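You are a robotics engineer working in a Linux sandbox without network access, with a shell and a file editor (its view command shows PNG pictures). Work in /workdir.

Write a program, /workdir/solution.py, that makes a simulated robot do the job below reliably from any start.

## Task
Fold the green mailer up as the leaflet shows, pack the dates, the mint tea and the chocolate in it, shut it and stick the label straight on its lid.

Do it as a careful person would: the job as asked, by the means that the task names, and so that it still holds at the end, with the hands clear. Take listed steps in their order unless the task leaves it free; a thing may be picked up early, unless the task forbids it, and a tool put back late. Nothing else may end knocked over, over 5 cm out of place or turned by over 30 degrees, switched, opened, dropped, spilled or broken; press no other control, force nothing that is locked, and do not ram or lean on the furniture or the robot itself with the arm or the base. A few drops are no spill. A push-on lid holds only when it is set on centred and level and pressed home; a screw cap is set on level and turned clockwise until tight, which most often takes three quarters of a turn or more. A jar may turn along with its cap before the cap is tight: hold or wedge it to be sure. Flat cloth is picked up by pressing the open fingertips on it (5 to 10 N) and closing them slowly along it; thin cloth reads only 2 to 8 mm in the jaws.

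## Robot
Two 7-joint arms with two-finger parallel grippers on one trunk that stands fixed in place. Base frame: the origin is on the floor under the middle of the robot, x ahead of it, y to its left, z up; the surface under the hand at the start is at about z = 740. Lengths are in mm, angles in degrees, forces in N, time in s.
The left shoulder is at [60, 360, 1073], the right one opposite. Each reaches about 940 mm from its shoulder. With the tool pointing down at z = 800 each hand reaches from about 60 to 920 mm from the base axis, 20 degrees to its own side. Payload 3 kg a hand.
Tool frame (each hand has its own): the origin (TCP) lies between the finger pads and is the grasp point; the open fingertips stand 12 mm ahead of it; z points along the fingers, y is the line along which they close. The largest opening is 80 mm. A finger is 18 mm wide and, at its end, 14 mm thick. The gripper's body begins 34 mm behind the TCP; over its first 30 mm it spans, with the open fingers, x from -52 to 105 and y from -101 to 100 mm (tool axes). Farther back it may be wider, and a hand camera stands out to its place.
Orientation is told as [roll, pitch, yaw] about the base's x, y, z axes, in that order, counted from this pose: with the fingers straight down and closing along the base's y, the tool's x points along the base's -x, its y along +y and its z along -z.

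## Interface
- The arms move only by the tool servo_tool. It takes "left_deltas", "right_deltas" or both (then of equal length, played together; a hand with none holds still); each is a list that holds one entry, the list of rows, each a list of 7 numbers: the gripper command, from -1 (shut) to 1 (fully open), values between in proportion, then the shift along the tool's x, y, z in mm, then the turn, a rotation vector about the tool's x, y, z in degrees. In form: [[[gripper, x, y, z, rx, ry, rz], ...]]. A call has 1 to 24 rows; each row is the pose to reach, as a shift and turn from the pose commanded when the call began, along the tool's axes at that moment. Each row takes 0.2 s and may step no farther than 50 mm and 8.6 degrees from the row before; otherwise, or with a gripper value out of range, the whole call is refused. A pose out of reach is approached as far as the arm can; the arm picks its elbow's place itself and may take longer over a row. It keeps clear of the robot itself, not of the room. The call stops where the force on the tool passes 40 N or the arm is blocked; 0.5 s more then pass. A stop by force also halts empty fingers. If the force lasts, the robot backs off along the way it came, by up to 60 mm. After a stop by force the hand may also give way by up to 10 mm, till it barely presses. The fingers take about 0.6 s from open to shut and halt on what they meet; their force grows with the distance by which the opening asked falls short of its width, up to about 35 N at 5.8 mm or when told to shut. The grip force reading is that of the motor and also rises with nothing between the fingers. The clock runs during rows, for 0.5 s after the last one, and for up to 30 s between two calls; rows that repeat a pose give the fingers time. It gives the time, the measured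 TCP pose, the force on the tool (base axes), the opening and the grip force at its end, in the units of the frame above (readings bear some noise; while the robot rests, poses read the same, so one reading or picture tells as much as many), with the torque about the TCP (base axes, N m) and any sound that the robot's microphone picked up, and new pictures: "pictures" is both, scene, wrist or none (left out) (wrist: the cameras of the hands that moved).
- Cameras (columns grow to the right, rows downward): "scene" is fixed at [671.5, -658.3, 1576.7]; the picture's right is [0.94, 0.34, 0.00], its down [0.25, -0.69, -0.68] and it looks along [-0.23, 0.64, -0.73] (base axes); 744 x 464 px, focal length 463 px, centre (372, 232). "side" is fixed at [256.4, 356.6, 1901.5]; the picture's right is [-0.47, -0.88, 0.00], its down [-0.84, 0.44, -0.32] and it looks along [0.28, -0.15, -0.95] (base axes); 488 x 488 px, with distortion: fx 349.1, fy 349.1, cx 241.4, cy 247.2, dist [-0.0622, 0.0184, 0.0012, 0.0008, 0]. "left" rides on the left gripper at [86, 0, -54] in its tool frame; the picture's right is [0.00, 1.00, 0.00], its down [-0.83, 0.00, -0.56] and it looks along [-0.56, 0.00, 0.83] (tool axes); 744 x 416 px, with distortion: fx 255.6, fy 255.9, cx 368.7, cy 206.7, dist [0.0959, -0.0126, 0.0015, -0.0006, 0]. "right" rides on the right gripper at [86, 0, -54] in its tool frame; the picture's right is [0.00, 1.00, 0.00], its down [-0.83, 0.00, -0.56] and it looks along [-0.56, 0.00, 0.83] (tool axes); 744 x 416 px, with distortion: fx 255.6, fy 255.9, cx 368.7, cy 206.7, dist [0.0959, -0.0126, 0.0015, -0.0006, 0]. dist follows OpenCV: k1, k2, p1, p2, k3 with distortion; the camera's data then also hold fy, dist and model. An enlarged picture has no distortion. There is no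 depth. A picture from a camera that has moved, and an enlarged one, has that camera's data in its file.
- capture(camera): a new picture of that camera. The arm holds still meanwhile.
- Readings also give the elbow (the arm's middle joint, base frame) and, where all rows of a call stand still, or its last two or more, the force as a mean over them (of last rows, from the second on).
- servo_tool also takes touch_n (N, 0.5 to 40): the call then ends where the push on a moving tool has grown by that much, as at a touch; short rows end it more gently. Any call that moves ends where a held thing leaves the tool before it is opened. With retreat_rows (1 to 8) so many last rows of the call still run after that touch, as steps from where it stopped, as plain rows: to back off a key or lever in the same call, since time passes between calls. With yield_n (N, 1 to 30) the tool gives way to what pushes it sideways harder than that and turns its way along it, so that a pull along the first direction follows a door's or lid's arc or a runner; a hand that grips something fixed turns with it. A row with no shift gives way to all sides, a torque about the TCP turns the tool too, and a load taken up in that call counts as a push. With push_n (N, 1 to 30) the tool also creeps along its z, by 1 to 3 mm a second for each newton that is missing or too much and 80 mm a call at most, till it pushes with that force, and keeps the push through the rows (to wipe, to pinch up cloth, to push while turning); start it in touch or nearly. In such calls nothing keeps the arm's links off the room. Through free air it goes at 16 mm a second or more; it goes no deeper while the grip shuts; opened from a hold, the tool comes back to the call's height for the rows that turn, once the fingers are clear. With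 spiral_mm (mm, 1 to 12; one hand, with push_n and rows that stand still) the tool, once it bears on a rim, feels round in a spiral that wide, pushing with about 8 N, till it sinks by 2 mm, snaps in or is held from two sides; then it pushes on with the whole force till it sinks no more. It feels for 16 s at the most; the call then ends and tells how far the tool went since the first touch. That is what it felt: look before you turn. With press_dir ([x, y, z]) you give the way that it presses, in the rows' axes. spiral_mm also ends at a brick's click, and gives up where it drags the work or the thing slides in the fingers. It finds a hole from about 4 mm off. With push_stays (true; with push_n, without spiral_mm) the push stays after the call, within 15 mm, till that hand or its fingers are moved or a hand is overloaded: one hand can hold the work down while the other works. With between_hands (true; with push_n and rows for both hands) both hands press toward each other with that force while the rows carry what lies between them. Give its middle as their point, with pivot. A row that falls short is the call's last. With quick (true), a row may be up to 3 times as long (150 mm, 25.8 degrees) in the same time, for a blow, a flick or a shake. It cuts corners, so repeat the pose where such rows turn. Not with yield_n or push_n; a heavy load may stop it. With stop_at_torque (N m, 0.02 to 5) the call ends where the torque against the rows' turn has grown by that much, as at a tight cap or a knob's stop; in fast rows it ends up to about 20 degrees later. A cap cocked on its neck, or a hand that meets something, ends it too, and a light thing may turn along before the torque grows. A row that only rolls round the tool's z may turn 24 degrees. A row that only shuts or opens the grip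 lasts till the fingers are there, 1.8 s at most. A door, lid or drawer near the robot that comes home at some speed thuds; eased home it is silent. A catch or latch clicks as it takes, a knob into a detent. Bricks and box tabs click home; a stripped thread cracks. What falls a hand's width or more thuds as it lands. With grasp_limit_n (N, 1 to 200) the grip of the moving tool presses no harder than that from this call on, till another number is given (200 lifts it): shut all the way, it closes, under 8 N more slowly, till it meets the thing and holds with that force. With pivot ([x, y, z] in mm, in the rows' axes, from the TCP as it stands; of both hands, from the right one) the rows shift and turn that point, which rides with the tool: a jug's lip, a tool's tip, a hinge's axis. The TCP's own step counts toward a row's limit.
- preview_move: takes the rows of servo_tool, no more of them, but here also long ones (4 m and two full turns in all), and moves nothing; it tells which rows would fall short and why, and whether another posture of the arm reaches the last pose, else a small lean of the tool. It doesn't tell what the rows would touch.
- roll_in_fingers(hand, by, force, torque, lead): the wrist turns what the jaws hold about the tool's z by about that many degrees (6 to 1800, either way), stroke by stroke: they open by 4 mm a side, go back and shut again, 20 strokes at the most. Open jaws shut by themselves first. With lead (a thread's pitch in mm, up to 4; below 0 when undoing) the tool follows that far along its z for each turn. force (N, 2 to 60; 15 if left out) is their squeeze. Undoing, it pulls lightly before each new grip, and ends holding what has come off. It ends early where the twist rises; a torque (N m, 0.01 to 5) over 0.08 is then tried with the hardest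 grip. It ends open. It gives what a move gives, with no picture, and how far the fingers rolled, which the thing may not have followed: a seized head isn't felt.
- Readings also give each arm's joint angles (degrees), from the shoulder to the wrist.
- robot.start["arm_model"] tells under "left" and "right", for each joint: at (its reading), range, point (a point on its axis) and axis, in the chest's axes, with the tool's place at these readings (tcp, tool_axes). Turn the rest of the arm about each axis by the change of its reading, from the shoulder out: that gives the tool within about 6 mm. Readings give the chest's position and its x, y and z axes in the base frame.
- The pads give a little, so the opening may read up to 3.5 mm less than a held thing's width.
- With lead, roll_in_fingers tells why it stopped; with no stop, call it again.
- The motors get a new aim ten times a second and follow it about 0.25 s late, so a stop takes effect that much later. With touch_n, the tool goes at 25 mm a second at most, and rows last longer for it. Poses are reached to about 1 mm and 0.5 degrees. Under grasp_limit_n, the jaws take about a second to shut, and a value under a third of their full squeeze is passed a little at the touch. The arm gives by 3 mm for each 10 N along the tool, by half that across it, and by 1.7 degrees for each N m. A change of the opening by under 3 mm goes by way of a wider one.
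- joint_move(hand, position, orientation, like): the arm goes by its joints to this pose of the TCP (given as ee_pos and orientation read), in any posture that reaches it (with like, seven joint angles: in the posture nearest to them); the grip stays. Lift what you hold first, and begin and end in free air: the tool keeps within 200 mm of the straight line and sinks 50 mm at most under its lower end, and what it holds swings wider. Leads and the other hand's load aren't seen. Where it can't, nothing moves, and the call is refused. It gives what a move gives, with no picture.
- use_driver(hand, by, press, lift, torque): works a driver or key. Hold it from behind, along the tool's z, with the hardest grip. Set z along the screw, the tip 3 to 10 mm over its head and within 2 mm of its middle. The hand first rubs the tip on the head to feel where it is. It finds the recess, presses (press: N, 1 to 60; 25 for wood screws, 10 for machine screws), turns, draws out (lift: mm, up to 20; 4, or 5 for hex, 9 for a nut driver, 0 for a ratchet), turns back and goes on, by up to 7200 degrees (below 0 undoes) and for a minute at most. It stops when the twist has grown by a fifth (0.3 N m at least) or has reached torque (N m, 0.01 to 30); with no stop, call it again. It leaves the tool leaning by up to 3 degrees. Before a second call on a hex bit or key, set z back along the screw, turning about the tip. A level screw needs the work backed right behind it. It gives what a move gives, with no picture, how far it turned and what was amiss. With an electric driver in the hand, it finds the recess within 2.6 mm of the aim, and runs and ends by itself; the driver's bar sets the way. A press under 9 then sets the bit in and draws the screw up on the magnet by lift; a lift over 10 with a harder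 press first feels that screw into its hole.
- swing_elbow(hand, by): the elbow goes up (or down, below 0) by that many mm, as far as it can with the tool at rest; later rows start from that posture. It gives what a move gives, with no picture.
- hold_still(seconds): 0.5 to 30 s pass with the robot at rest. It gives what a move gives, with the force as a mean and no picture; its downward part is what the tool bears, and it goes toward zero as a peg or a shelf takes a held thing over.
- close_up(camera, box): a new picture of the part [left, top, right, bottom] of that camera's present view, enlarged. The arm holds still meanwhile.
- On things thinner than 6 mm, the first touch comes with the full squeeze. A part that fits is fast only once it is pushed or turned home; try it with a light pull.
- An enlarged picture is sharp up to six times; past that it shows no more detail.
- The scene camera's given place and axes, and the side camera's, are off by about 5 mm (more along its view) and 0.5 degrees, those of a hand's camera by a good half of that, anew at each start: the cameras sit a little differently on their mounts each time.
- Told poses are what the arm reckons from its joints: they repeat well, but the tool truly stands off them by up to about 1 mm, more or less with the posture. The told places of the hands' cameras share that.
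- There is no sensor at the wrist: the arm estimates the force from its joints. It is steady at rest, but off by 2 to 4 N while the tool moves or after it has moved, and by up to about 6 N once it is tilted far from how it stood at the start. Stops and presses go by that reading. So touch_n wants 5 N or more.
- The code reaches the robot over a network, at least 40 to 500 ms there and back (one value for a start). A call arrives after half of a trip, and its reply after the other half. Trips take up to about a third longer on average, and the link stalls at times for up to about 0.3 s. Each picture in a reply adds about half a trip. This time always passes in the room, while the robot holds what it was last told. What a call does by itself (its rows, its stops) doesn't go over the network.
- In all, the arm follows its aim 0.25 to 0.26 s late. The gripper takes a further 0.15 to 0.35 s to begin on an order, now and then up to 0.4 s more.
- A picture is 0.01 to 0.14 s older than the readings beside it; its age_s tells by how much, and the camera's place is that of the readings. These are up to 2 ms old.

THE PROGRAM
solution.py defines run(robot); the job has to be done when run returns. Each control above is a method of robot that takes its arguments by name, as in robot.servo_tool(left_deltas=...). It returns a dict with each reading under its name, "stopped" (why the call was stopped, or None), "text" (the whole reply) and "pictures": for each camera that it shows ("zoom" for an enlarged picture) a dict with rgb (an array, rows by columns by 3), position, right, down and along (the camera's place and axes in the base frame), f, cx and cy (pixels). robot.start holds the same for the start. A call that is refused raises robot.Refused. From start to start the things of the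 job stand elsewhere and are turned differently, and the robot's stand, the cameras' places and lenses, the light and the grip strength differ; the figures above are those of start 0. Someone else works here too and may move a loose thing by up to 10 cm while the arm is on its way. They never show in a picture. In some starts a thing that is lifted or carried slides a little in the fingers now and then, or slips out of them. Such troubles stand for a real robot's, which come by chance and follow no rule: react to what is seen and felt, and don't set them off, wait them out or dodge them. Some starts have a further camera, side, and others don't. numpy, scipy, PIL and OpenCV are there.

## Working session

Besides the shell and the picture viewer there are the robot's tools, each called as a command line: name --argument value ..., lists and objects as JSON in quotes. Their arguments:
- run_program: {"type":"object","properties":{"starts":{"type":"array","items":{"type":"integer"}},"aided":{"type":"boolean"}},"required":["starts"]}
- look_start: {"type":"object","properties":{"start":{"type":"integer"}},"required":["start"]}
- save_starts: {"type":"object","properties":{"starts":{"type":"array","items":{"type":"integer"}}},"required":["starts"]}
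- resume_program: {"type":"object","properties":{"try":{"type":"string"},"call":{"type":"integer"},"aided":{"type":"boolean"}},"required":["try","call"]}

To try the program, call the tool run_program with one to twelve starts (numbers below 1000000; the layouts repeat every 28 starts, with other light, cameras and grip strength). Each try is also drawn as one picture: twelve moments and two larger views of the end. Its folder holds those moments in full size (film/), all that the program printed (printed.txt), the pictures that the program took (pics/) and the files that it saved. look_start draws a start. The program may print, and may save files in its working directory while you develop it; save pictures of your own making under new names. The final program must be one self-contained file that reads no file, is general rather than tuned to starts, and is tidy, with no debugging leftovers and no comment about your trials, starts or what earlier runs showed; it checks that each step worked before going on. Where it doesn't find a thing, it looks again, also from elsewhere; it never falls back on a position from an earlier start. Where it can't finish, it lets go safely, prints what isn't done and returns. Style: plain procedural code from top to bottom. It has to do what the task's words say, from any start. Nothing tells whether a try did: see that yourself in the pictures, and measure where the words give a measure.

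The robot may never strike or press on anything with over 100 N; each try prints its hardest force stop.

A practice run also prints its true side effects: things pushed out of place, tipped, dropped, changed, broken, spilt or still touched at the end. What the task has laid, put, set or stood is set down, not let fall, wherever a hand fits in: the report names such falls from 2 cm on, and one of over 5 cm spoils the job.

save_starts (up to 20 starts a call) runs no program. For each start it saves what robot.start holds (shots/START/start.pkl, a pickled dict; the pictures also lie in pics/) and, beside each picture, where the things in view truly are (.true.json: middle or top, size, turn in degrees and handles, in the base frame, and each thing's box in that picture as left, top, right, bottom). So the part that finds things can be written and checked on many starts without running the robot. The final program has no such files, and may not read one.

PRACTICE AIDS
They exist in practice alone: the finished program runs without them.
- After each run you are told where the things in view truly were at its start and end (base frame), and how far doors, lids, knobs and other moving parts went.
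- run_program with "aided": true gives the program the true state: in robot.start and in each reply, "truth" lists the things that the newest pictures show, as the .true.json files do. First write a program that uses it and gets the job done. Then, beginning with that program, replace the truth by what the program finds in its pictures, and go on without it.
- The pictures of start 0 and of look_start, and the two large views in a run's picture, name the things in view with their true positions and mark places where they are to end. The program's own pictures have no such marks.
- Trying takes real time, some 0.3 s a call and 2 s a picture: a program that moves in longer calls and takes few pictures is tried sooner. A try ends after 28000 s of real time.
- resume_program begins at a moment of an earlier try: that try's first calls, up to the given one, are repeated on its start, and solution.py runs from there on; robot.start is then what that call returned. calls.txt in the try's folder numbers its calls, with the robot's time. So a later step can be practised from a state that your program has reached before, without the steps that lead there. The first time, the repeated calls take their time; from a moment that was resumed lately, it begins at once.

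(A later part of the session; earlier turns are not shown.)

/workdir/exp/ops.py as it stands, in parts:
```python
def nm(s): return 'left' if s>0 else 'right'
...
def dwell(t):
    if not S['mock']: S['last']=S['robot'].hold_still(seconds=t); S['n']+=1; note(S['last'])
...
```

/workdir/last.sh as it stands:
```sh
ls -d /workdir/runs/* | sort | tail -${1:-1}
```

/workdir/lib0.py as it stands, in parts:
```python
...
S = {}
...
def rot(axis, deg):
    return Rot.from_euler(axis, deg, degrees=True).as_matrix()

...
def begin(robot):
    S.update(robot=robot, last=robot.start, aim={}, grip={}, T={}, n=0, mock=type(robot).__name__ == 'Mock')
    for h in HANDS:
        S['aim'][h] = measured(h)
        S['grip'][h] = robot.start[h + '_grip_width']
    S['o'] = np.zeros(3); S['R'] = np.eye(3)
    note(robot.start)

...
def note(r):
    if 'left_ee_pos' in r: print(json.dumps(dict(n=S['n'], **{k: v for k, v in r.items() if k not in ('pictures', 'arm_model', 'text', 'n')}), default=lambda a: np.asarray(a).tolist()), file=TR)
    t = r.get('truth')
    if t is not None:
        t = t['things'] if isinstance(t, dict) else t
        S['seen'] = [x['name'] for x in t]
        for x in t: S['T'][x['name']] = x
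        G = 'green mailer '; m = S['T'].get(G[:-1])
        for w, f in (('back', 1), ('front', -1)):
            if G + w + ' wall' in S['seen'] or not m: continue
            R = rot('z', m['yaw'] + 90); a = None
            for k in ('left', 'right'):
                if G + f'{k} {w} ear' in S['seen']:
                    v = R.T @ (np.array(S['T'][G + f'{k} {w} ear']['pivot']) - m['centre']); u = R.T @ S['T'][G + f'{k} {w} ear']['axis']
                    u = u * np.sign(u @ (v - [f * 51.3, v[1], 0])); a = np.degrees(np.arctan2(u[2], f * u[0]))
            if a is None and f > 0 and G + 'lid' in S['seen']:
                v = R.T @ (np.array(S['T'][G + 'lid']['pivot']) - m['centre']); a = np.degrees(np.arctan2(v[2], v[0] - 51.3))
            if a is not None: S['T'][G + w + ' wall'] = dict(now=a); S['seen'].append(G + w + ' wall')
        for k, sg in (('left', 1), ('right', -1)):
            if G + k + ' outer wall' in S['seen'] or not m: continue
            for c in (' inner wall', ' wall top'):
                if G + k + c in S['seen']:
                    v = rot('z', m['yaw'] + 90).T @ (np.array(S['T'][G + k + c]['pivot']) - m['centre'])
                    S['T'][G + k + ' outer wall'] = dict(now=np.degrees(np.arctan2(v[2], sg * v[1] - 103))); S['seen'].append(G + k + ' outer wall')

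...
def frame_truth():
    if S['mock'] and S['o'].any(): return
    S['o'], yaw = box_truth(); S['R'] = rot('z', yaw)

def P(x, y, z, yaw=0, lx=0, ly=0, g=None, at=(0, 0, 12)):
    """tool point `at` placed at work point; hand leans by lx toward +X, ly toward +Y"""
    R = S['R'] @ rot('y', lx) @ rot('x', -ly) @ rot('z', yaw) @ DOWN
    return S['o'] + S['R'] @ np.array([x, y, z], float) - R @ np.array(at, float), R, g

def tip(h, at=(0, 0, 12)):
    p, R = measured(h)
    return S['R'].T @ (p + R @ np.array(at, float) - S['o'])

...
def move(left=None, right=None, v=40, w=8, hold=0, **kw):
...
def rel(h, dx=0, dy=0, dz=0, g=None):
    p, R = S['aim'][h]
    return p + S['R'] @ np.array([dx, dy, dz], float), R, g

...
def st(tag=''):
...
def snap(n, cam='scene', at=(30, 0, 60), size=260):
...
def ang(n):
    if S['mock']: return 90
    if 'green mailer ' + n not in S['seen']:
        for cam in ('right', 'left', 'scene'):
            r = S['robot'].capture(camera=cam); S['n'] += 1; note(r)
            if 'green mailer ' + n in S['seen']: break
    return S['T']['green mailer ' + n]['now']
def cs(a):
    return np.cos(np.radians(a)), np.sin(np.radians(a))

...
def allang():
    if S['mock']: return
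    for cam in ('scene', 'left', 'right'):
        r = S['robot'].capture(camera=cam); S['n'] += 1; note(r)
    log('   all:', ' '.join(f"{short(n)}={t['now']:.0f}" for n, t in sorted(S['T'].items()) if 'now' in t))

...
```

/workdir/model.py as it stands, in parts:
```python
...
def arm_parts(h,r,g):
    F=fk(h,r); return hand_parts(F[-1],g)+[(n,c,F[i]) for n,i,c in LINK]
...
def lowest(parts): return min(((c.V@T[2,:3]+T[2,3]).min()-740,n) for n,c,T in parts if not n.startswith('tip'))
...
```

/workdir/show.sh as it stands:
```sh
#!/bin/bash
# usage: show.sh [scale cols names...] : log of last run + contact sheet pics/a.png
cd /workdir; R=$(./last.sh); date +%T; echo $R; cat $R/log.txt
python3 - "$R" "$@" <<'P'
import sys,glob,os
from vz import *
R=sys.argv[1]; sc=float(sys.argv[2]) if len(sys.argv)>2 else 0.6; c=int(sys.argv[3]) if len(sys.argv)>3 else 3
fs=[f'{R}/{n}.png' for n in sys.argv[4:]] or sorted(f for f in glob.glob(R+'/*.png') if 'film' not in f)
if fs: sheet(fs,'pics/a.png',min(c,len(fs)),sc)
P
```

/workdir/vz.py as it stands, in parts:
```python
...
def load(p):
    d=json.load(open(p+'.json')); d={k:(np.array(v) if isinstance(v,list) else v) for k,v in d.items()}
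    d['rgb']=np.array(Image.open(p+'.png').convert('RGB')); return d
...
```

```bash
cd /workdir && ./show.sh 0.6 3 | cut -c1-170
```

```text
14:20:04
/workdir/runs/042_start5
   all: BW=83 FW=88 LBE=89 LLW=89 LOW=90 LWT=87 RBE=89 RFE=89 RIW=93 RLW=90 ROW=90 RWT=87
[6] back t=613 L[33.7,45.0,124.6] F[-1,0,1] g0 R[-30.0,-99.4,50.4] F[3,-3,4] g9 box[1,0,2] y-91 t0 BW=82 FW=88 LLW=89 LOW=89 LWT=87 L=-30 RBE=89 RFE=89 RIW=93 ROW=90 RWT=
[7] back t=615 L[74.1,45.6,116.8] F[0,1,1] g0 L=-54 TF=114
[8] back t=619 L[121.8,46.1,70.8] F[0,-1,2] g0 L=-95
[9] held t=625
[13] rest t=632 L[20.4,59.7,200.1] F[1,1,-2] g0 R[-30.2,-99.7,50.2] F[0,-4,1] g9 box[0,0,2] y-90 t0 RLW=90 TF=100
   all: BW=83 FW=88 LBE=89 LLW=89 LOW=89 LWT=87 L=-96 RBE=89 RFE=89 RIW=94 RLW=90 ROW=90 RWT=87 TF=100
[19] grip t=643 L[-0.2,43.3,5.0] F[-1,2,-1] g38 R[657.7,92.1,41.1] F[3,2,1] g9 L=-57
[23] in t=656 L[3.1,43.4,36.1] F[1,-1,2] g38 R[-30.3,-99.7,50.1] F[1,-3,2] g9 LBE=89 LFE=89 LIW=93
    dates [ 4.  1. 28.] 90.0 15 [745.0, 791.0] True
[27] out t=662 L[3.4,43.3,179.9] F[2,0,-3] g45
    dates [ 4.  4. 11.] 90.0 0 [743.0, 759.0] True
[30] grip t=672 L[-0.6,43.4,4.7] F[-2,1,-1] g41 R[488.2,93.0,41.0] F[4,3,2] g9
[33] in t=683 L[3.3,43.0,36.4] F[2,1,1] g41 R[-30.3,-99.6,50.1] F[2,-4,0] g9 RIW=94 RWT=86
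    chocolate [ 4. -1. 35.] 91.0 6 [761.0, 789.0] True
[37] out t=689 L[3.4,43.0,179.8] F[0,0,-2] g48
    chocolate [ 4.  1. 27.] 91.0 0 [759.0, 775.0] True
[40] grip t=699 L[-0.7,43.3,4.7] F[0,1,0] g42 R[572.6,92.0,41.1] F[3,0,0] g9
[43] in t=710 L[3.8,43.7,40.6] F[2,0,1] g42 R[-30.2,-99.6,50.1] F[-1,-6,2] g9
    mint tea [ 4. -1. 44.] 90.0 0 [776.0, 792.0] True
[47] out t=716 L[3.6,43.5,179.7] F[1,0,-4] g49 R[-30.3,-99.6,50.1] F[2,-3,1] g9
    mint tea [ 5. -1. 43.] 90.0 0 [775.0, 791.0] True
```

View /workdir/pics/a.png

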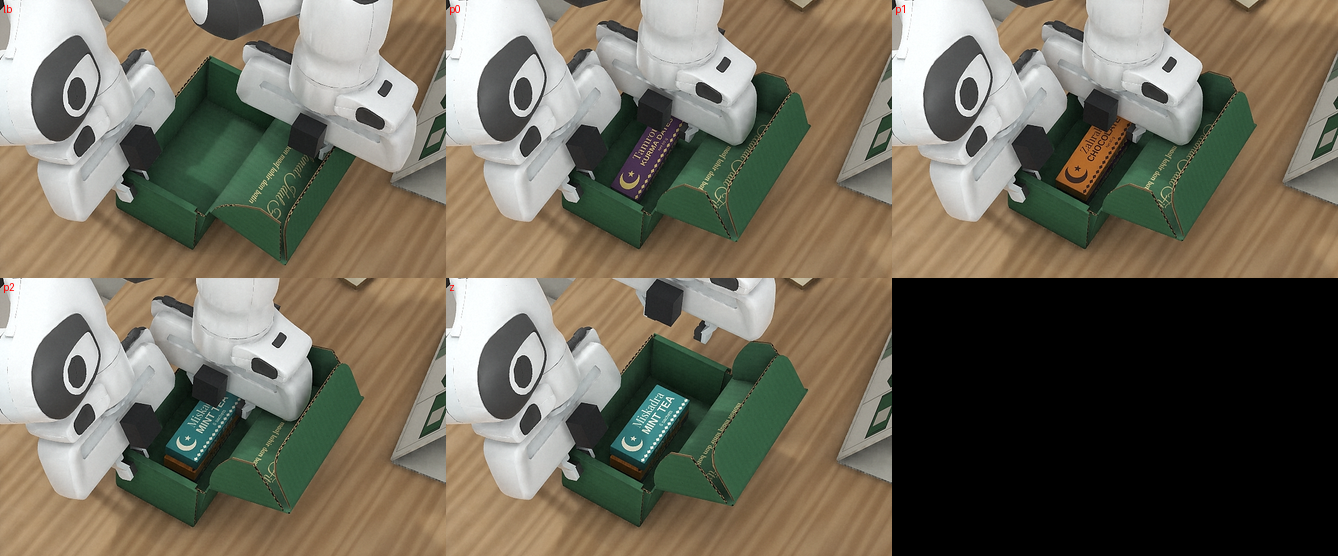

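```bash
cd /workdir
cat >> exp/ops.py <<'E'
def hingeL():
    b=ang('back wall') if not S['mock'] else 83
    return 51.3+73*cs(b)[0],1.5+73*cs(b)[1],b
def lid_up(s):
    h=nm(s); frame_truth(); x0,z0,b=hingeL(); a0=b+ang('lid') if not S['mock'] else 25
    def U(a,r,out=0): return P(x0+r*cs(a)[0]+1.5*cs(a)[1]+out,s*45,z0+r*cs(a)[1],-s*90,lx=np.clip(80-a,0,28),g=0,at=(0,-s*15,0))
    p=U(a0,100,12)
    move(**{h:[P(60,s*45,215,-s*90,g=0),(p[0]+[0,0,90],)+p[1:],p]},v=25)
    move(**{h:[U(a,np.interp(a,(a0,55,70),(97,94,88))) for a in np.arange(a0,89,8)]+[U(90,88)]},v=6); dwell(5); st('upright'); snap('lu')
    move(**{h:[U(a,90) for a in (80,70,60,50,42)]},v=8); move(**{h:rel(h,dx=10,dz=70)}); allang()
def close(s):
    h=nm(s); k=nm(-s); frame_truth(); x0,z0,b=hingeL(); a0=b+ang('lid') if not S['mock'] else 58
    def C(a,r): return P(x0+r*cs(a)[0],s*45,z0+r*cs(a)[1],-s*90,lx=max(0,92-a),g=0)
    move(**{h:[C(a0,140),C(a0,106)]},v=13); move(**{h:C(a0,96)},v=2); st('on')
    move(**{h:[C(a,96) for a in np.arange(a0,86,5)]+[C(89,96)]},v=5); st('89')
    move(**{k:[rel(k,g=30),rel(k),rel(k),rel(k,dz=40,dx=-10),rel(k,dz=60,dx=-10,dy=-s*120)]},v=12); st('free')
    for aa in ((94,99,104),(109,114,119),(124,129)):
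        move(**{h:[C(a,np.interp(a,(105,125),(96,100.5))) for a in aa]},v=4); st(str(aa[-1]))
    G=lambda x,y,z:P(x,-s*y,z,-s*90,ly=-s*65,g=0)
    move(**{k:[G(-80,160,130),G(-80,55,94)]},v=25); move(**{k:G(-56,55,94)},v=3); st('guided'); allang(); snap('g')
    move(**{h:[C(a,100.5) for a in (135,140,145,150,155)]},v=3); st('155')
    move(**{k:[G(-75,55,94),G(-75,180,120)]},v=13)
    move(**{h:[C(a,100.5) for a in (160,165,170,175)]},v=3); st('175')
    move(**{h:rel(h)},hold=15,push_n=12); st('pressed'); allang(); snap('h')
    dwell(4); move(**{h:rel(h,dz=70)},v=4); st('up'); allang(); snap('i')
E
cat > exp/e25.py <<'E'
def run(robot):
    begin(robot); frame_truth(); S['grip']['right']=0; allang()
    lid_up(1); close(1)
E
cat lib0.py exp/ops.py exp/e25.py > solution.py; python3 mock.py 042:48
```

```text
1 line [395, 375]  SHORT((135.9), 'left', 11) limit(-16, 'left', 'j4') {'l': [13, 67, 11, 31, -1, 103, -68]}
2 line [395, 376]  SHORT((109.6), 'left', 0) limit(-16, 'left', 'j4') {'l': [14, 30, 12, 103, -8, 48, -60]}
5 line [395, 377]  SHORT((10.4), 'left', 3) limit(-11, 'left', 'j4') {'l': [17, 72, 12, 21, -1, 113, -67]}
6 line [395, 381]  SHORT((54.8), 'left', 1) limit(-8, 'left', 'j4') {'l': [15, 70, 15, 30, -1, 113, -66]}
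7 line [395, 381]  limit(2, 'left', 'j4') {'l': [14, 64, 15, 41, 0, 107, -66]}
calls 19 time 62
```

resume_program --try "042_start5" --call 271 --aided true

```text
start 5: the program crashed; ended at 719 s after 6 calls; force stops 0; side effects: parcel dates broken; parcel right side is still touched; parcel right inner is still touched; picture: runs/043_start5/film.png
truly, at the start (base frame, mm): green mailer middle [445.0, 16.0, 741.0], turned -88.0 degrees; dates middle [592.0, 603.0, 757.0], turned -13.0 degrees; green mailer inside top [449.0, 16.0, 743.0], turned -88.0 degrees; mint tea middle [573.0, 520.0, 757.0], turned -13.0 degrees; chocolate middle [553.0, 438.0, 757.0], turned -13.0 degrees; label middle [482.0, -319.0, 815.0], turned -104.0 degrees; green mailer back wall middle [533.0, 19.0, 741.0], turned to -0.0 degrees (shut 90.0, open 0.0); green mailer lid middle [619.0, 22.0, 741.0], turned to -0.0 degrees (shut 90.0, open 0.0); green mailer right back ear middle [535.0, -104.0, 741.0], turned to 0.0 degrees (shut 90.0, open 0.0); green mailer right lid wing middle [622.0, -97.0, 741.0], turned to 0.0 degrees (shut 90.0, open 0.0); green mailer left back ear middle [527.0, 142.0, 741.0], turned to 0.0 degrees (shut 90.0, open 0.0); green mailer right outer wall middle [449.0, -124.0, 741.0], turned to -0.0 degrees (shut 90.0, open 0.0); green mailer left lid wing middle [614.0, 141.0, 741.0], turned to 0.0 degrees (shut 90.0, open 0.0); green mailer front wall middle [357.0, 13.0, 741.0], turned to -0.0 degrees (shut 90.0, open 0.0); green mailer left outer wall middle [440.0, 156.0, 741.0], turned to -0.0 degrees (shut 90.0, open 0.0); green mailer tuck flap middle [702.0, 25.0, 741.0], turned to -0.0 degrees (shut 90.0, open 0.0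)
truly, at the end (base frame, mm): green mailer middle [564.0, 41.0, 742.0], turned -90.0 degrees; dates middle [568.0, 45.0, 751.0], turned 91.0 degrees; green mailer inside top [568.0, 41.0, 743.0], turned -90.0 degrees; mint tea middle [569.0, 40.0, 783.0], turned 90.0 degrees; chocolate middle [568.0, 42.0, 767.0], turned 91.0 degrees; label middle [482.0, -320.0, 815.0], turned -104.0 degrees; green mailer right front ear middle [534.0, -59.0, 777.0], turned to 89.4 degrees (shut 90.0, open 0.0); green mailer right wall top middle [564.0, -59.0, 815.0], turned to 85.7 degrees (shut 90.0, open 0.0); green mailer right inner wall middle [564.0, -56.0, 779.0], turned to 94.7 degrees (shut 90.0, open 0.0); green mailer right outer wall middle [564.0, -62.0, 778.0], turned to 89.7 degrees (shut 90.0, open 0.0); green mailer right back ear middle [597.0, -59.0, 779.0], turned to 89.4 degrees (shut 90.0, open 0.0); green mailer front wall middle [511.0, 41.0, 778.0], turned to 88.0 degrees (shut 90.0, open 0.0); green mailer left lid wing middle [658.0, 133.0, 859.0], turned to 89.1 degrees (shut 90.0, open 0.0); green mailer left wall top middle [564.0, 141.0, 815.0], turned to 86.6 degrees (shut 90.0, open 0.0); green mailer back wall middle [620.0, 41.0, 778.0], turned to 82.7 degrees (shut 90.0, open 0.0); green mailer right lid wing middle [658.0, -51.0, 859.0], turned to 89.6 degrees (shut 90.0, open 0.0)
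truly, parts that move: green mailer back wall turns from 90 (shut) to 0 (open) degrees: -0 at the start, -0 to 82.8 on the way, 82.7 at the end; green mailer lid turns from 90 (shut) to 0 (open) degrees: -0 at the start, -95.5 to -0 on the way, -57.9 at the end; green mailer right back ear turns from 90 (shut) to 0 (open) degrees: 0 at the start, 0 to 89.4 on the way, 89.4 at the end; green mailer right lid wing turns from 90 (shut) to 0 (open) degrees: 0 at the start, 0 to 89.8 on the way, 89.6 at the end; green mailer left back ear turns from 90 (shut) to 0 (open) degrees: 0 at the start, 0 to 89.4 on the way, 89.4 at the end; green mailer right outer wall turns from 90 (shut) to 0 (open) degrees: -0 at the start, -0 to 89.7 on the way, 89.7 at the end; green mailer left lid wing turns from 90 (shut) to 0 (open) degrees: 0 at the start, 0 to 89.3 on the way, 89.1 at the end; green mailer front wall turns from 90 (shut) to 0 (open) degrees: -0 at the start, -0 to 88.1 on the way, 88 at the end
Traceback (most recent call last):
  File "solution.py", line 395, in run
    lid_up(1); close(1)
    ~~~~~~^^^
  File "solution.py", line 372, in lid_up
    h=nm(s); frame_truth(); x0,z0,b=hingeL(); a0=b+ang('lid') if not S['mock'] else 25
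                                                   ~~~^^^^^^^
  File "solution.py", line 178, in ang
    return S['T']['green mailer ' + n]['now']
           ~~~~~~^^^^^^^^^^^^^^^^^^^^^
KeyError: 'green mailer lid'
```

```bash
cd /workdir && ./show.sh 0.6 2 | cut -c1-170
```

```text
14:28:32
/workdir/runs/043_start5
   all: BW=83 FW=88 LLW=89 LOW=89 LWT=87 RBE=89 RFE=89 RIW=95 RLW=90 ROW=90 RWT=86
```

View /workdir/pics/a.png

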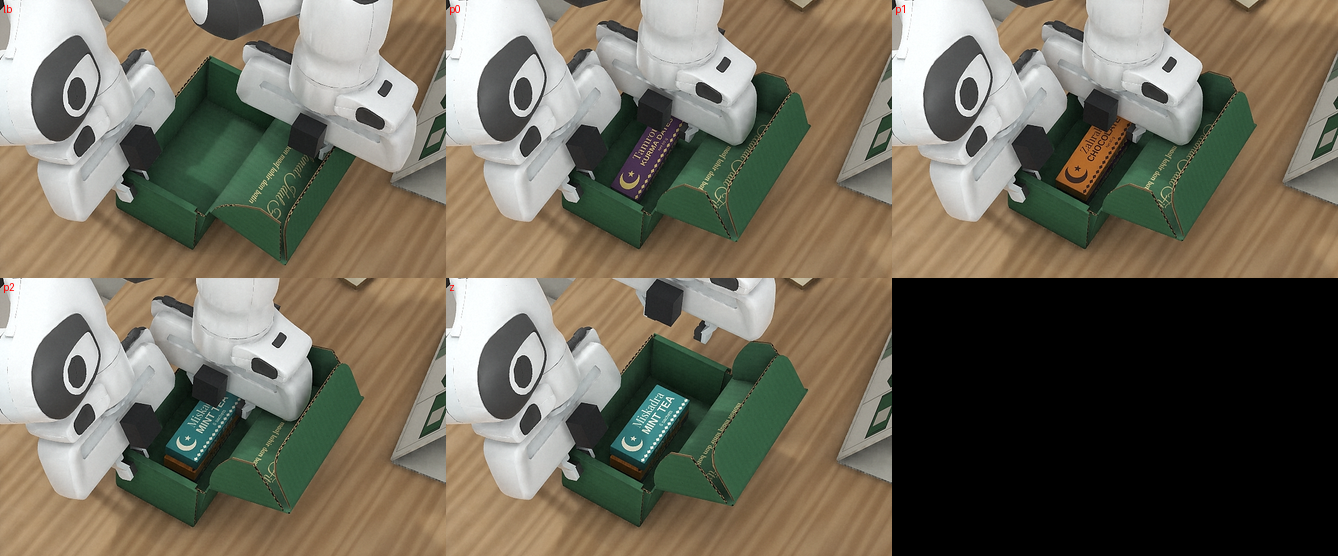

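```bash
cd /workdir && python3 - <<'P'
s=open('exp/ops.py').read()
a=s.index("def lid_up"); b=s.index("    move(**{k:[rel(k,g=30),rel(k),rel(k),rel(k,dz=40")
s=s[:a]+'''def close(s):
    h=nm(s); k=nm(-s); frame_truth(); x0,z0,b=hingeL()
    def C(a,r,L=None):
        if L is None: L=np.interp(a,(90,135,170),(-60,-60,-78))
        return P(x0+r*cs(a)[0]+1.5*cs(L)[0],s*62,z0+r*cs(a)[1]-1.5*cs(L)[1],s*90,lx=L,ly=s*90,g=0,at=(0,s*15,12))
    p=C(5,88,20)
    move(**{h:[P(20,s*130,220,0,g=0),(p[0]+[0,s*70,110],)+p[1:],(p[0]+[0,s*50,0],)+p[1:],p]},v=25)
    move(**{h:[C(a,np.interp(a,(5,55,70),(88,88,98)),min(20,85-a)) for a in range(10,81,10)]},v=8); st('80')
    move(**{h:[C(80,99,L) for L in (-15,-25,-35)]+[C(82,97,-48),C(85,95),C(89,95)]},v=5,w=5); st('89'); snap('f')
'''+s[b:].replace("(96,100.5)","(95,99)").replace("100.5","99").replace("(160,165,170,175)]},v=3); st('175')","(160,165)]},v=3); st('165')")
s=s.replace("""    move(**{h:rel(h)},hold=15,push_n=12); st('pressed'); allang(); snap('h')
    dwell(4); move(**{h:rel(h,dz=70)},v=4); st('up'); allang(); snap('i')""","""    move(**{k:[P(-40,-s*60,160,s*90,g=0),P(-42,-s*20,115,s*90)]},v=25); move(**{k:P(-42,-s*20,95,s*90)},v=3); st('taken')
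    move(**{h:[rel(h,dz=20),rel(h,dz=90,dy=s*100)]},v=20)
    move(**{k:P(-44,-s*20,79,s*90)},v=3); st('79')
    move(**{k:rel(k)},hold=15,push_n=12); st('pressed'); allang(); snap('h')
    dwell(4); move(**{k:rel(k,dz=70)},v=4); st('up'); allang(); snap('i')""")
open('exp/ops.py','w').write(s)
s=open('lib0.py').read()
s=s.replace("        for k, sg in (('left', 1), ('right', -1)):\n            if G + k + ' outer","""        for k in ('left lid wing', 'right lid wing'):
            if m and G + k in S['seen'] and G + 'lid' not in S['seen'] and G + 'back wall' in S['T']:
                u = rot('z', m['yaw'] + 90).T @ S['T'][G + k]['axis'] * (1 if k[0] == 'l' else -1)
                S['T'][G + 'lid'] = dict(now=(np.degrees(np.arctan2(u[2], u[0])) + 90) % 360 - 90 - S['T'][G + 'back wall']['now']); S['seen'].append(G + 'lid')
        for k, sg in (('left', 1), ('right', -1)):
            if G + k + ' outer""")
open('lib0.py','w').write(s)
P
sed -i 's/lid_up(1); //' exp/e25.py
cat lib0.py exp/ops.py exp/e25.py > solution.py; python3 mock.py 042:48
```

```text
16 line [399, 392]  arms(30.0, 'tip-', 'blk', 4) {'r': [3, 34, 38, 115, -32, 41, -30]}
17 line [399, 393]  arms(30.0, 'tip+', 'blk', 0) {'l': [-28, 24, 21, 132, 78, 87, -49]}
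calls 20 time 70
```

resume_program --try "042_start5" --call 271 --aided true

```text
start 5: the program ran to its end; ended at 800 s after 39 calls; force stops 1, the hardest at 40 N; side effects: parcel dates broken; picture: runs/044_start5/film.png
truly, at the start (base frame, mm): green mailer middle [445.0, 16.0, 741.0], turned -88.0 degrees; dates middle [592.0, 603.0, 757.0], turned -13.0 degrees; green mailer inside top [449.0, 16.0, 743.0], turned -88.0 degrees; mint tea middle [573.0, 520.0, 757.0], turned -13.0 degrees; chocolate middle [553.0, 438.0, 757.0], turned -13.0 degrees; label middle [482.0, -319.0, 815.0], turned -104.0 degrees; green mailer back wall middle [533.0, 19.0, 741.0], turned to -0.0 degrees (shut 90.0, open 0.0); green mailer lid middle [619.0, 22.0, 741.0], turned to -0.0 degrees (shut 90.0, open 0.0); green mailer right back ear middle [535.0, -104.0, 741.0], turned to 0.0 degrees (shut 90.0, open 0.0); green mailer right lid wing middle [622.0, -97.0, 741.0], turned to 0.0 degrees (shut 90.0, open 0.0); green mailer left back ear middle [527.0, 142.0, 741.0], turned to 0.0 degrees (shut 90.0, open 0.0); green mailer right outer wall middle [449.0, -124.0, 741.0], turned to -0.0 degrees (shut 90.0, open 0.0); green mailer left lid wing middle [614.0, 141.0, 741.0], turned to 0.0 degrees (shut 90.0, open 0.0); green mailer front wall middle [357.0, 13.0, 741.0], turned to -0.0 degrees (shut 90.0, open 0.0); green mailer left outer wall middle [440.0, 156.0, 741.0], turned to -0.0 degrees (shut 90.0, open 0.0); green mailer tuck flap middle [702.0, 25.0, 741.0], turned to -0.0 degrees (shut 90.0, open 0.0)
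truly, at the end (base frame, mm): green mailer middle [589.0, 18.0, 741.0], turned -85.0 degrees; dates middle [593.0, 23.0, 751.0], turned 95.0 degrees; mint tea middle [595.0, 20.0, 783.0], turned 94.0 degrees; chocolate middle [594.0, 20.0, 767.0], turned 95.0 degrees; label middle [482.0, -320.0, 815.0], turned -104.0 degrees; green mailer front wall middle [535.0, 13.0, 778.0], turned to 85.3 degrees (shut 90.0, open 0.0); green mailer tuck flap middle [636.0, 22.0, 913.0], turned to 101.0 degrees (shut 90.0, open 0.0); green mailer lid middle [654.0, 24.0, 862.0], turned to -17.4 degrees (shut 90.0, open 0.0); green mailer left wall top middle [580.0, 118.0, 815.0], turned to 85.8 degrees (shut 90.0, open 0.0); green mailer left lid wing middle [620.0, 117.0, 869.0], turned to 81.2 degrees (shut 90.0, open 0.0); green mailer right lid wing middle [636.0, -70.0, 869.0], turned to 89.8 degrees (shut 90.0, open 0.0); green mailer right wall top middle [598.0, -82.0, 815.0], turned to 84.2 degrees (shut 90.0, open 0.0); green mailer left front ear middle [549.0, 115.0, 778.0], turned to 89.4 degrees (shut 90.0, open 0.0); green mailer left inner wall middle [580.0, 114.0, 779.0], turned to 93.6 degrees (shut 90.0, open 0.0); green mailer right front ear middle [567.0, -85.0, 778.0], turned to 89.4 degrees (shut 90.0, open 0.0); green mailer left outer wall middle [580.0, 121.0, 778.0], turned to 89.6 degrees (shut 90.0, open 0.0)
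truly, parts that move: green mailer back wall turns from 90 (shut) to 0 (open) degrees: -0 at the start, -0 to 91.1 on the way, 90.6 at the end; green mailer lid turns from 90 (shut) to 0 (open) degrees: -0 at the start, -57.9 to 1.1 on the way, -17.4 at the end; green mailer right back ear turns from 90 (shut) to 0 (open) degrees: 0 at the start, 0 to 90 on the way, 89.5 at the end; green mailer right lid wing turns from 90 (shut) to 0 (open) degrees: 0 at the start, 0 to 134.2 on the way, 89.8 at the end; green mailer left back ear turns from 90 (shut) to 0 (open) degrees: 0 at the start, 0 to 89.5 on the way, 89.5 at the end; green mailer right outer wall turns from 90 (shut) to 0 (open) degrees: -0 at the start, -0 to 90.3 on the way, 89.6 at the end; green mailer left lid wing turns from 90 (shut) to 0 (open) degrees: 0 at the start, 0 to 90.8 on the way, 81.2 at the end; green mailer front wall turns from 90 (shut) to 0 (open) degrees: -0 at the start, -0 to 88 on the way, 85.3 at the end
```

```bash
cd /workdir && ./show.sh 0.6 2 | cut -c1-170
```

```text
14:32:00
/workdir/runs/044_start5
   all: BW=83 FW=88 LLW=89 LOW=89 LWT=87 L=-58 RBE=89 RFE=89 RIW=95 RLW=90 ROW=90 RWT=86 TF=100
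   ! 5 stopped in row 9 (left hand): the force on the tool passed its limit at 40 N (the readings are from after the 
[7] 80 t=734 L[98.3,73.2,171.5] F[7,19,9] g0 R[-32.3,-105.6,49.9] F[-12,-18,7] g10 box[5,-9,2] y-95 t0 BW=91 FW=88 LLW=89 LOW=90 LWT=86 L=-17 RBE=90 RFE=90 RIW=95 RLW=90 
[8] 89 t=738 L[73.9,69.4,184.3] F[7,13,6] g0 R[-30.1,-105.1,49.9] F[-2,-15,4] g10 box[10,-9,3] y-96 t1 LLW=91 L=-8
[11] free t=743 L[70.3,62.1,182.7] F[2,1,1] g0 R[-40.5,-219.8,110.0] F[2,-4,0] g30 box[-5,-18,1] y-98 t0 FW=85 LBE=90 LLW=88 L=-22
[12] 104 t=746 L[46.4,62.5,179.8] F[1,2,1] g0 box[-5,-19,1] y-98 t0
[13] 119 t=748 L[21.7,62.4,173.6] F[1,3,4] g0 box[-6,-21,1] y-98 t0 LIW=93 L=-10
[14] 129 t=750 L[6.9,62.3,165.9] F[0,5,5] g0 box[-6,-24,1] y-98 t0 LFE=89 L=0 TF=101
[16] guided t=758 R[-56.2,-55.5,94.1] F[1,-7,-1] g0 box[13,-26,1] y-89 t0 LLW=82 L=-1 RLW=131 TF=100
   all: BW=90 FW=85 LBE=90 LFE=89 LIW=94 LLW=82 LOW=89 LWT=86 L=-1 RBE=90 RFE=89 RIW=95 RLW=131 ROW=90 RWT=84 TF=100
[21] 155 t=764 L[-23.1,61.9,130.5] F[2,0,2] g0 box[25,-23,1] y-85 t0 L=-4
[23] 165 t=769 L[-30.7,61.7,115.4] F[0,1,2] g0 R[-74.8,-179.8,120.0] F[2,-6,0] g0 L=-6 ROW=89
[26] taken t=778 R[-42.5,-19.7,95.1] F[1,-2,3] g0 L=-5 TF=142
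[28] 79 t=783 L[-31.1,161.8,204.7] F[1,0,0] g0 R[-44.5,-20.1,79.9] F[1,-4,4] g0 L=-8 TF=150
[29] pressed t=787 R[-43.9,-19.8,74.6] F[-2,-5,13] g0 TF=153
   all: BW=91 FW=86 LBE=90 LFE=89 LIW=94 LLW=81 LOW=90 LWT=86 L=-8 RBE=90 RFE=89 RIW=95 RLW=90 ROW=89 RWT=84 TF=153
[35] up t=798 R[-43.0,-20.4,141.4] F[1,-2,0] g0 BW=90 L=-17 RLW=90 TF=101
   all: BW=90 FW=85 LBE=90 LFE=89 LIW=94 LLW=81 LOW=90 LWT=86 L=-17 RBE=90 RFE=89 RIW=95 RLW=90 ROW=90 RWT=84 TF=101
```

View /workdir/pics/a.png

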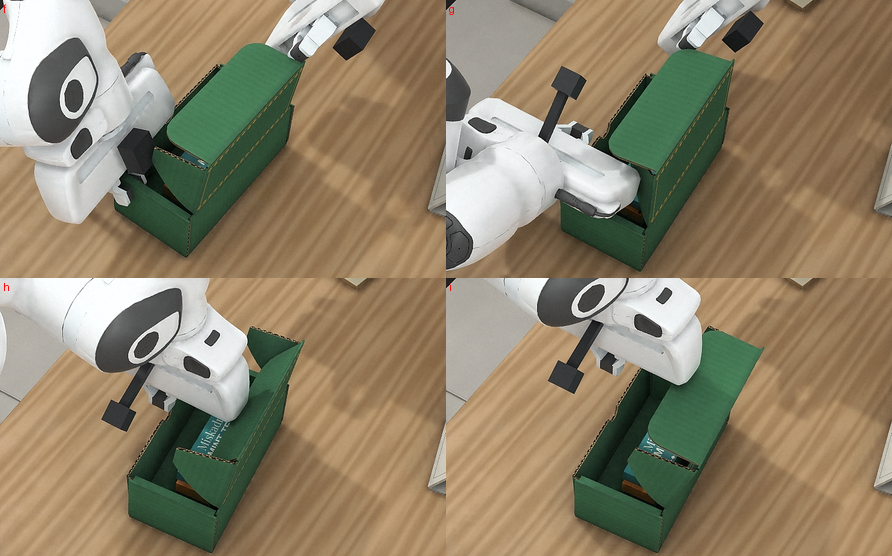

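```bash
cd /workdir && python3 - <<'P'
import json,glob
from model import *
rows=[json.loads(l) for l in open(glob.glob('runs/044*')[0]+'/trace.jsonl')]
for r in rows:
    if r['n'] in (4,5,6):
        print(r['n'],r['left_ee_pos'],r['left_contact_force'],r['left_joint angles'],r['right_contact_force'],lowest(arm_parts('left',np.array(r['left_joint angles']),0)),r['stopped'])
P
```

```text
4 [679.4, 180.6, 942.2] [0.9, 0.5, 0.3] [-11.9, 29.6, 17.3, 107.3, 62.8, 61.0, 35.3] [3.6, -2.8, 0.3] (np.float64(177.86314553619786), 'blk') None
5 [727.2, 180.5, 904.8] [0.6, -0.3, 0.7] [-17.9, 52.8, 20.3, 88.8, 75.2, 81.0, 62.0] [2.3, -2.0, 2.7] (np.float64(110.43905524413276), 'blk') stopped in row 9 (left hand): the force on the tool passed its limit at 40 N (the readings are from after the stop); the commanded pose is now the measured one
6 [693.0, 129.0, 891.0] [13.6, 23.1, 10.7] [-16.5, 50.2, 23.5, 97.3, 79.4, 75.3, 55.9] [-10.3, -17.1, 5.6] (np.float64(96.36072223433007), 'blk') None
```

```bash
cd /workdir && cat lay.py | head -40; python3 - <<'P'
import json,glob
for f in glob.glob('/workdir/shots/5/pics/*scene.true.json'):
    for t in json.load(open(f))['things']:
        if 'mailer' not in t['name']: print(t)
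P
```

```text
import json,glob,pickle
from vz import *
import model
def truth(i):
    T={}
    for f in glob.glob(f'/workdir/shots/{i}/pics/*.true.json'):
        for t in json.load(open(f))['things']: T[t['name']]=t
    return T
if __name__=='__main__':
    k=4.2; xs=np.arange(1050,220,-k); ys=np.arange(640,-600,-k)
    G=np.stack(np.broadcast_arrays(xs[:,None],ys[None,:],745.),-1)
    px=lambda p:(int((640-p[1])/k),int((1050-p[0])/k))
    ims=[]
    for i in range(28):
        s=pickle.load(open(f'shots/{i}/start.pkl','rb')); c={a:np.array(b) if isinstance(b,list) else b for a,b in s['pictures']['scene'].items()}
        im=mosaic([c],G).copy(); T=truth(i)
        if 'label' in T:
            t=T['label']; R=model.rot('z',t['yaw']+90)[:2,:2]
            for poly in (model.rect(-35,35,-35,35),model.rect(-11,107,-60,60)):
                cv2.polylines(im,[np.array([px(R@p+t['centre'][:2]) for p in poly])],True,(255,0,0),1)
        for x in (400,500,600,700,800): cv2.circle(im,px((x,0)),2,(255,255,0),-1)
        cv2.putText(im,str(i),(3,16),0,0.6,(255,255,0),2); ims.append(im)
    ims+=[ims[0]*0]*2
    Image.fromarray(np.vstack([np.hstack(ims[r*6:r*6+6]) for r in range(5)])).save('pics/lay.png')
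{'name': 'dates', 'centre': [592.0, 603.0, 757.0], 'size': [120.0, 45.0, 16.0], 'yaw': -13.0, 'tilt': 0, 'foot_top_z': [749.0, 765.0], 'box': [518, 139, 566, 173]}
{'name': 'mint tea', 'centre': [573.0, 520.0, 757.0], 'size': [110.0, 46.0, 16.0], 'yaw': -13.0, 'tilt': 0, 'foot_top_z': [749.0, 765.0], 'box': [499, 154, 545, 187]}
{'name': 'chocolate', 'centre': [553.0, 438.0, 757.0], 'size': [120.0, 42.0, 16.0], 'yaw': -13.0, 'tilt': 0, 'foot_top_z': [749.0, 765.0], 'box': [477, 169, 525, 205]}
{'name': 'label', 'centre': [482.0, -319.0, 815.0], 'size': [70.0, 70.0, 0.0], 'yaw': -104.0, 'tilt': 0, 'foot_top_z': [815.0, 816.0], 'box': [262, 367, 316, 416]}
```

View /workdir/pics/lay.png

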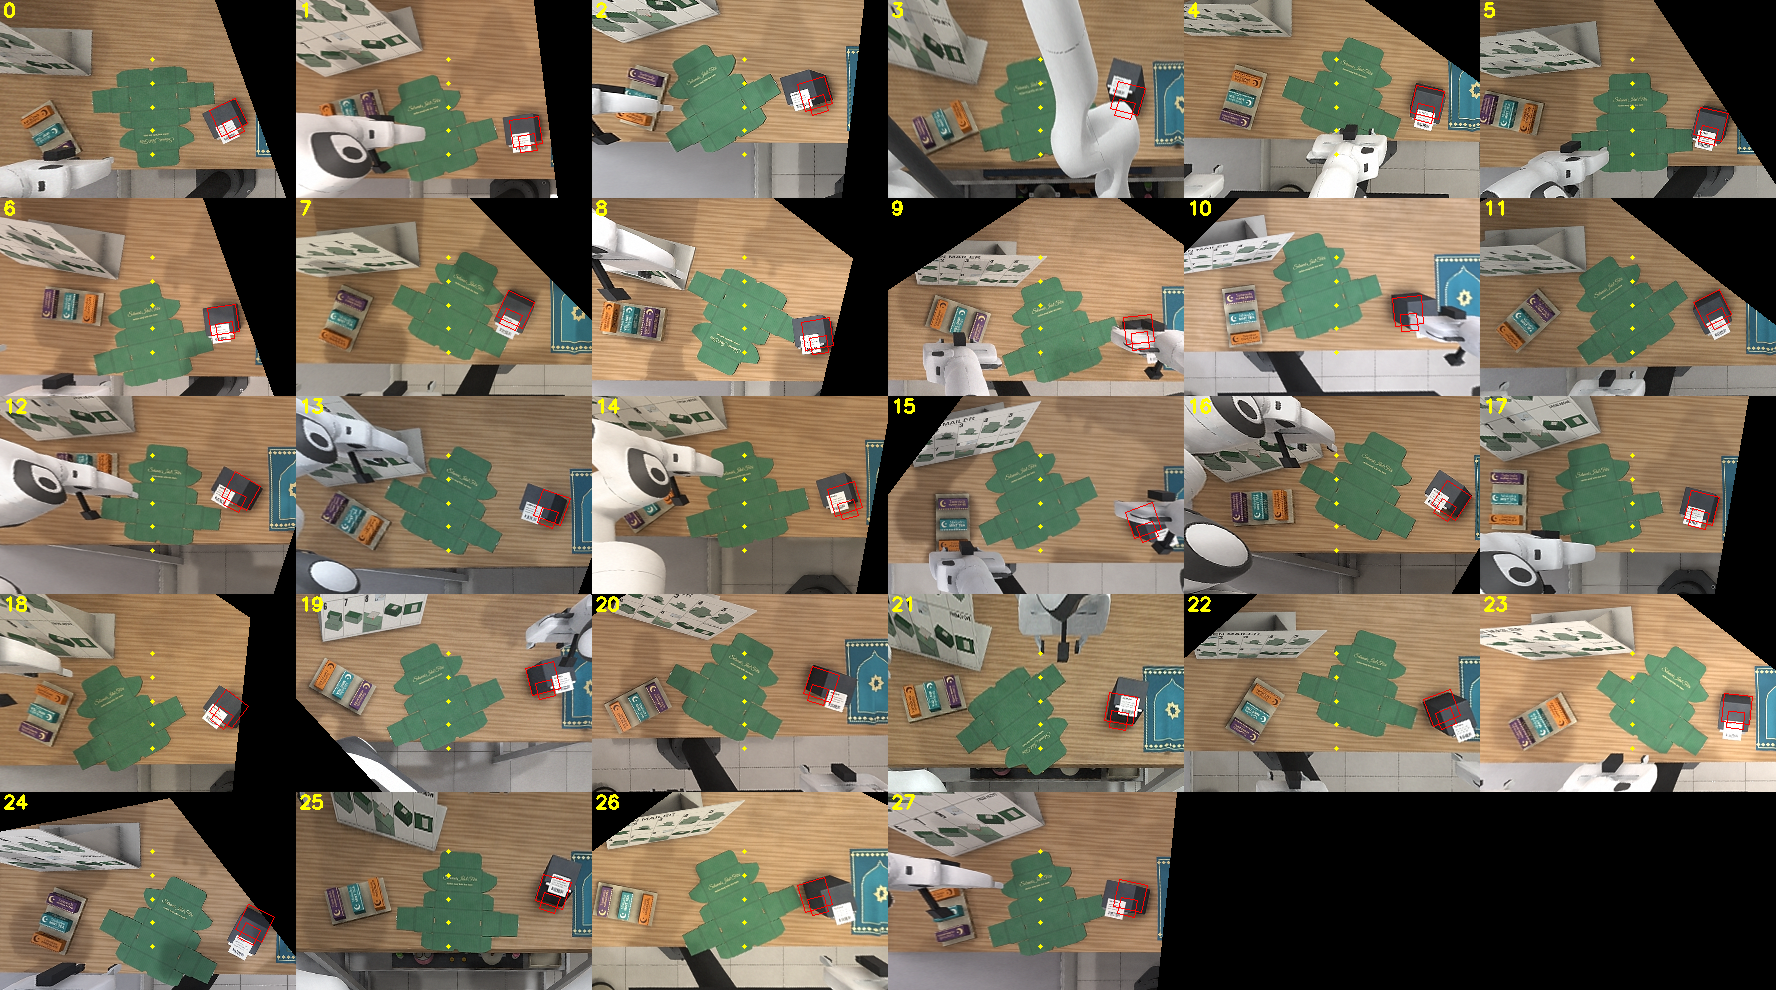

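```bash
cd /workdir
sed -i 's/s\*62,z0+r/s*77,z0+r/; s/p=C(5,88,20)/p=C(10,88,20)/; s/for a in range(10,81,10)\]},v=8); st(.80.)/for a in range(20,81,10)]},v=8); st("80")/' exp/ops.py
sed -i 's/close(1)/carryS(-1,450,40,0); close(1)/' exp/e25.py
sed -i "s/allang()$/move(left=rel('left',dz=40,dy=100))/" exp/e25.py
cat lib0.py exp/ops.py exp/e25.py > solution.py; python3 mock.py 042:48
```

```text
3 line [399, 325]  SHORT((4.1), 'right', 8) limit(0, 'right', 'j7') {'r': [32, 17, 4, 142, -90, 15, 119]}
4 line [399, 325]  SHORT((6.9), 'right', 6) limit(0, 'right', 'j7') {'r': [14, 21, 22, 141, -96, 21, 119]}
9 line [399, 384]  SHORT((6.6), 'right', 0) limit(0, 'right', 'j7') {'r': [-9, 1, 28, 157, -99, 9, 117]}
13 line [399, 388]  SHORT((19.3), 'right', 12) limit(0, 'right', 'j2') {'r': [-47, 72, 54, 155, -39, -18, 113]}
calls 24 time 78
```

resume_program --try "042_start5" --call 271 --aided true

```text
start 5: the program crashed; ended at 764 s after 15 calls; force stops 0; side effects: parcel dates broken; parcel lid is still touched; picture: runs/045_start5/film.png
truly, at the start (base frame, mm): green mailer middle [445.0, 16.0, 741.0], turned -88.0 degrees; dates middle [592.0, 603.0, 757.0], turned -13.0 degrees; green mailer inside top [449.0, 16.0, 743.0], turned -88.0 degrees; mint tea middle [573.0, 520.0, 757.0], turned -13.0 degrees; chocolate middle [553.0, 438.0, 757.0], turned -13.0 degrees; label middle [482.0, -319.0, 815.0], turned -104.0 degrees; green mailer back wall middle [533.0, 19.0, 741.0], turned to -0.0 degrees (shut 90.0, open 0.0); green mailer lid middle [619.0, 22.0, 741.0], turned to -0.0 degrees (shut 90.0, open 0.0); green mailer right back ear middle [535.0, -104.0, 741.0], turned to 0.0 degrees (shut 90.0, open 0.0); green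 mailer right lid wing middle [622.0, -97.0, 741.0], turned to 0.0 degrees (shut 90.0, open 0.0); green mailer left back ear middle [527.0, 142.0, 741.0], turned to 0.0 degrees (shut 90.0, open 0.0); green mailer right outer wall middle [449.0, -124.0, 741.0], turned to -0.0 degrees (shut 90.0, open 0.0); green mailer left lid wing middle [614.0, 141.0, 741.0], turned to 0.0 degrees (shut 90.0, open 0.0); green mailer front wall middle [357.0, 13.0, 741.0], turned to -0.0 degrees (shut 90.0, open 0.0); green mailer left outer wall middle [440.0, 156.0, 741.0], turned to -0.0 degrees (shut 90.0, open 0.0); green mailer tuck flap middle [702.0, 25.0, 741.0], turned to -0.0 degrees (shut 90.0, open 0.0)
truly, at the end (base frame, mm): green mailer middle [451.0, 41.0, 741.0], turned -88.0 degrees; dates middle [456.0, 45.0, 751.0], turned 91.0 degrees; green mailer inside top [454.0, 41.0, 743.0], turned -88.0 degrees; mint tea middle [460.0, 41.0, 783.0], turned 91.0 degrees; chocolate middle [458.0, 42.0, 767.0], turned 92.0 degrees; label middle [482.0, -320.0, 815.0], turned -104.0 degrees; green mailer left lid wing middle [448.0, 134.0, 840.0], turned to 88.9 degrees (shut 90.0, open 0.0); green mailer left wall top middle [448.0, 141.0, 815.0], turned to 86.0 degrees (shut 90.0, open 0.0); green mailer tuck flap middle [421.0, 40.0, 874.0], turned to 99.8 degrees (shut 90.0, open 0.0); green mailer lid middle [472.0, 42.0, 856.0], turned to 33.3 degrees (shut 90.0, open 0.0); green mailer right lid wing middle [453.0, -51.0, 840.0], turned to 89.4 degrees (shut 90.0, open 0.0); green mailer left inner wall middle [448.0, 138.0, 779.0], turned to 93.4 degrees (shut 90.0, open 0.0); green mailer right wall top middle [453.0, -59.0, 815.0], turned to 84.3 degrees (shut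 90.0, open 0.0); green mailer left outer wall middle [448.0, 145.0, 778.0], turned to 89.6 degrees (shut 90.0, open 0.0); green mailer left back ear middle [476.0, 142.0, 776.0], turned to 89.5 degrees (shut 90.0, open 0.0); green mailer left front ear middle [418.0, 140.0, 777.0], turned to 89.4 degrees (shut 90.0, open 0.0)
truly, parts that move: green mailer back wall turns from 90 (shut) to 0 (open) degrees: -0 at the start, -0 to 82.7 on the way, 82.7 at the end; green mailer lid turns from 90 (shut) to 0 (open) degrees: -0 at the start, -57.9 to 33.8 on the way, 33.3 at the end; green mailer right back ear turns from 90 (shut) to 0 (open) degrees: 0 at the start, 0 to 89.5 on the way, 89.5 at the end; green mailer right lid wing turns from 90 (shut) to 0 (open) degrees: 0 at the start, 0 to 89.6 on the way, 89.4 at the end; green mailer left back ear turns from 90 (shut) to 0 (open) degrees: 0 at the start, 0 to 89.5 on the way, 89.5 at the end; green mailer right outer wall turns from 90 (shut) to 0 (open) degrees: -0 at the start, -0 to 89.8 on the way, 89.7 at the end; green mailer left lid wing turns from 90 (shut) to 0 (open) degrees: 0 at the start, 0 to 89.1 on the way, 88.9 at the end; green mailer front wall turns from 90 (shut) to 0 (open) degrees: -0 at the start, -0 to 88 on the way, 88 at the end
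Traceback (most recent call last):
  File "solution.py", line 399, in run
    carryS(-1,450,40,0); close(1)
                         ~~~~~^^^
  File "solution.py", line 388, in close
    move(**{k:[G(-80,160,130),G(-80,55,94)]},v=25); move(**{k:G(-56,55,94)},v=3); st('guided'); allang(); snap('g')
    ~~~~^^^^^^^^^^^^^^^^^^^^^^^^^^^^^^^^^^^^^^^^^^
  File "solution.py", line 119, in move
    if 'out of reach' in r['text']: log([r[h + '_joint angles'] for h in HANDS]); raise SystemError('reach')
                                                                                  ^^^^^^^^^^^^^^^^^^^^^^^^^^
SystemError: reach
```

```bash
cd /workdir && ./show.sh 0.6 2 | cut -c1-170
```

```text
14:37:07
/workdir/runs/045_start5
[4] carried t=726 L[117.3,144.1,220.0] F[2,1,0] g49 R[-30.0,-99.1,50.3] F[0,-4,2] g9 box[0,1,2] y-90 t0 BW=83 FW=88 LLW=89 L=-58 RBE=89 RFE=90 RIW=95 RLW=90 ROW=90 RWT=85
[7] 80 t=740 L[93.7,76.2,169.2] F[2,1,0] g0 BW=89 L=-15
[8] 89 t=744 L[70.6,76.4,186.0] F[6,2,11] g0 box[-1,1,1] y-90 t0 BW=91 L=-13
[11] free t=750 L[70.5,76.4,186.0] F[2,1,11] g0 R[-38.5,-219.8,109.4] F[1,-3,-1] g30 LBE=90 LOW=90 LWT=86 RWT=84
[12] 104 t=753 L[46.1,76.2,187.6] F[3,1,24] g0 box[-1,0,1] y-90 t0 L=1
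[13] 119 t=755 L[20.3,76.2,173.9] F[2,2,2] g0 box[1,0,1] y-89 t0 LIW=93 L=24
[14] 129 t=757 L[5.4,76.3,165.1] F[0,1,2] g0 LFE=89 L=34
   ! 15 right hand out of reach, approached as far as the arm can: row 10 (row 10: joint 2, 7 at its end (1 is at the 
[[-18.6, 22.6, 22.0, 143.6, 89.9, 81.4, -44.9], [-93.8, 98.6, 68.9, 162.0, -109.0, 53.7, 118.4]]
```

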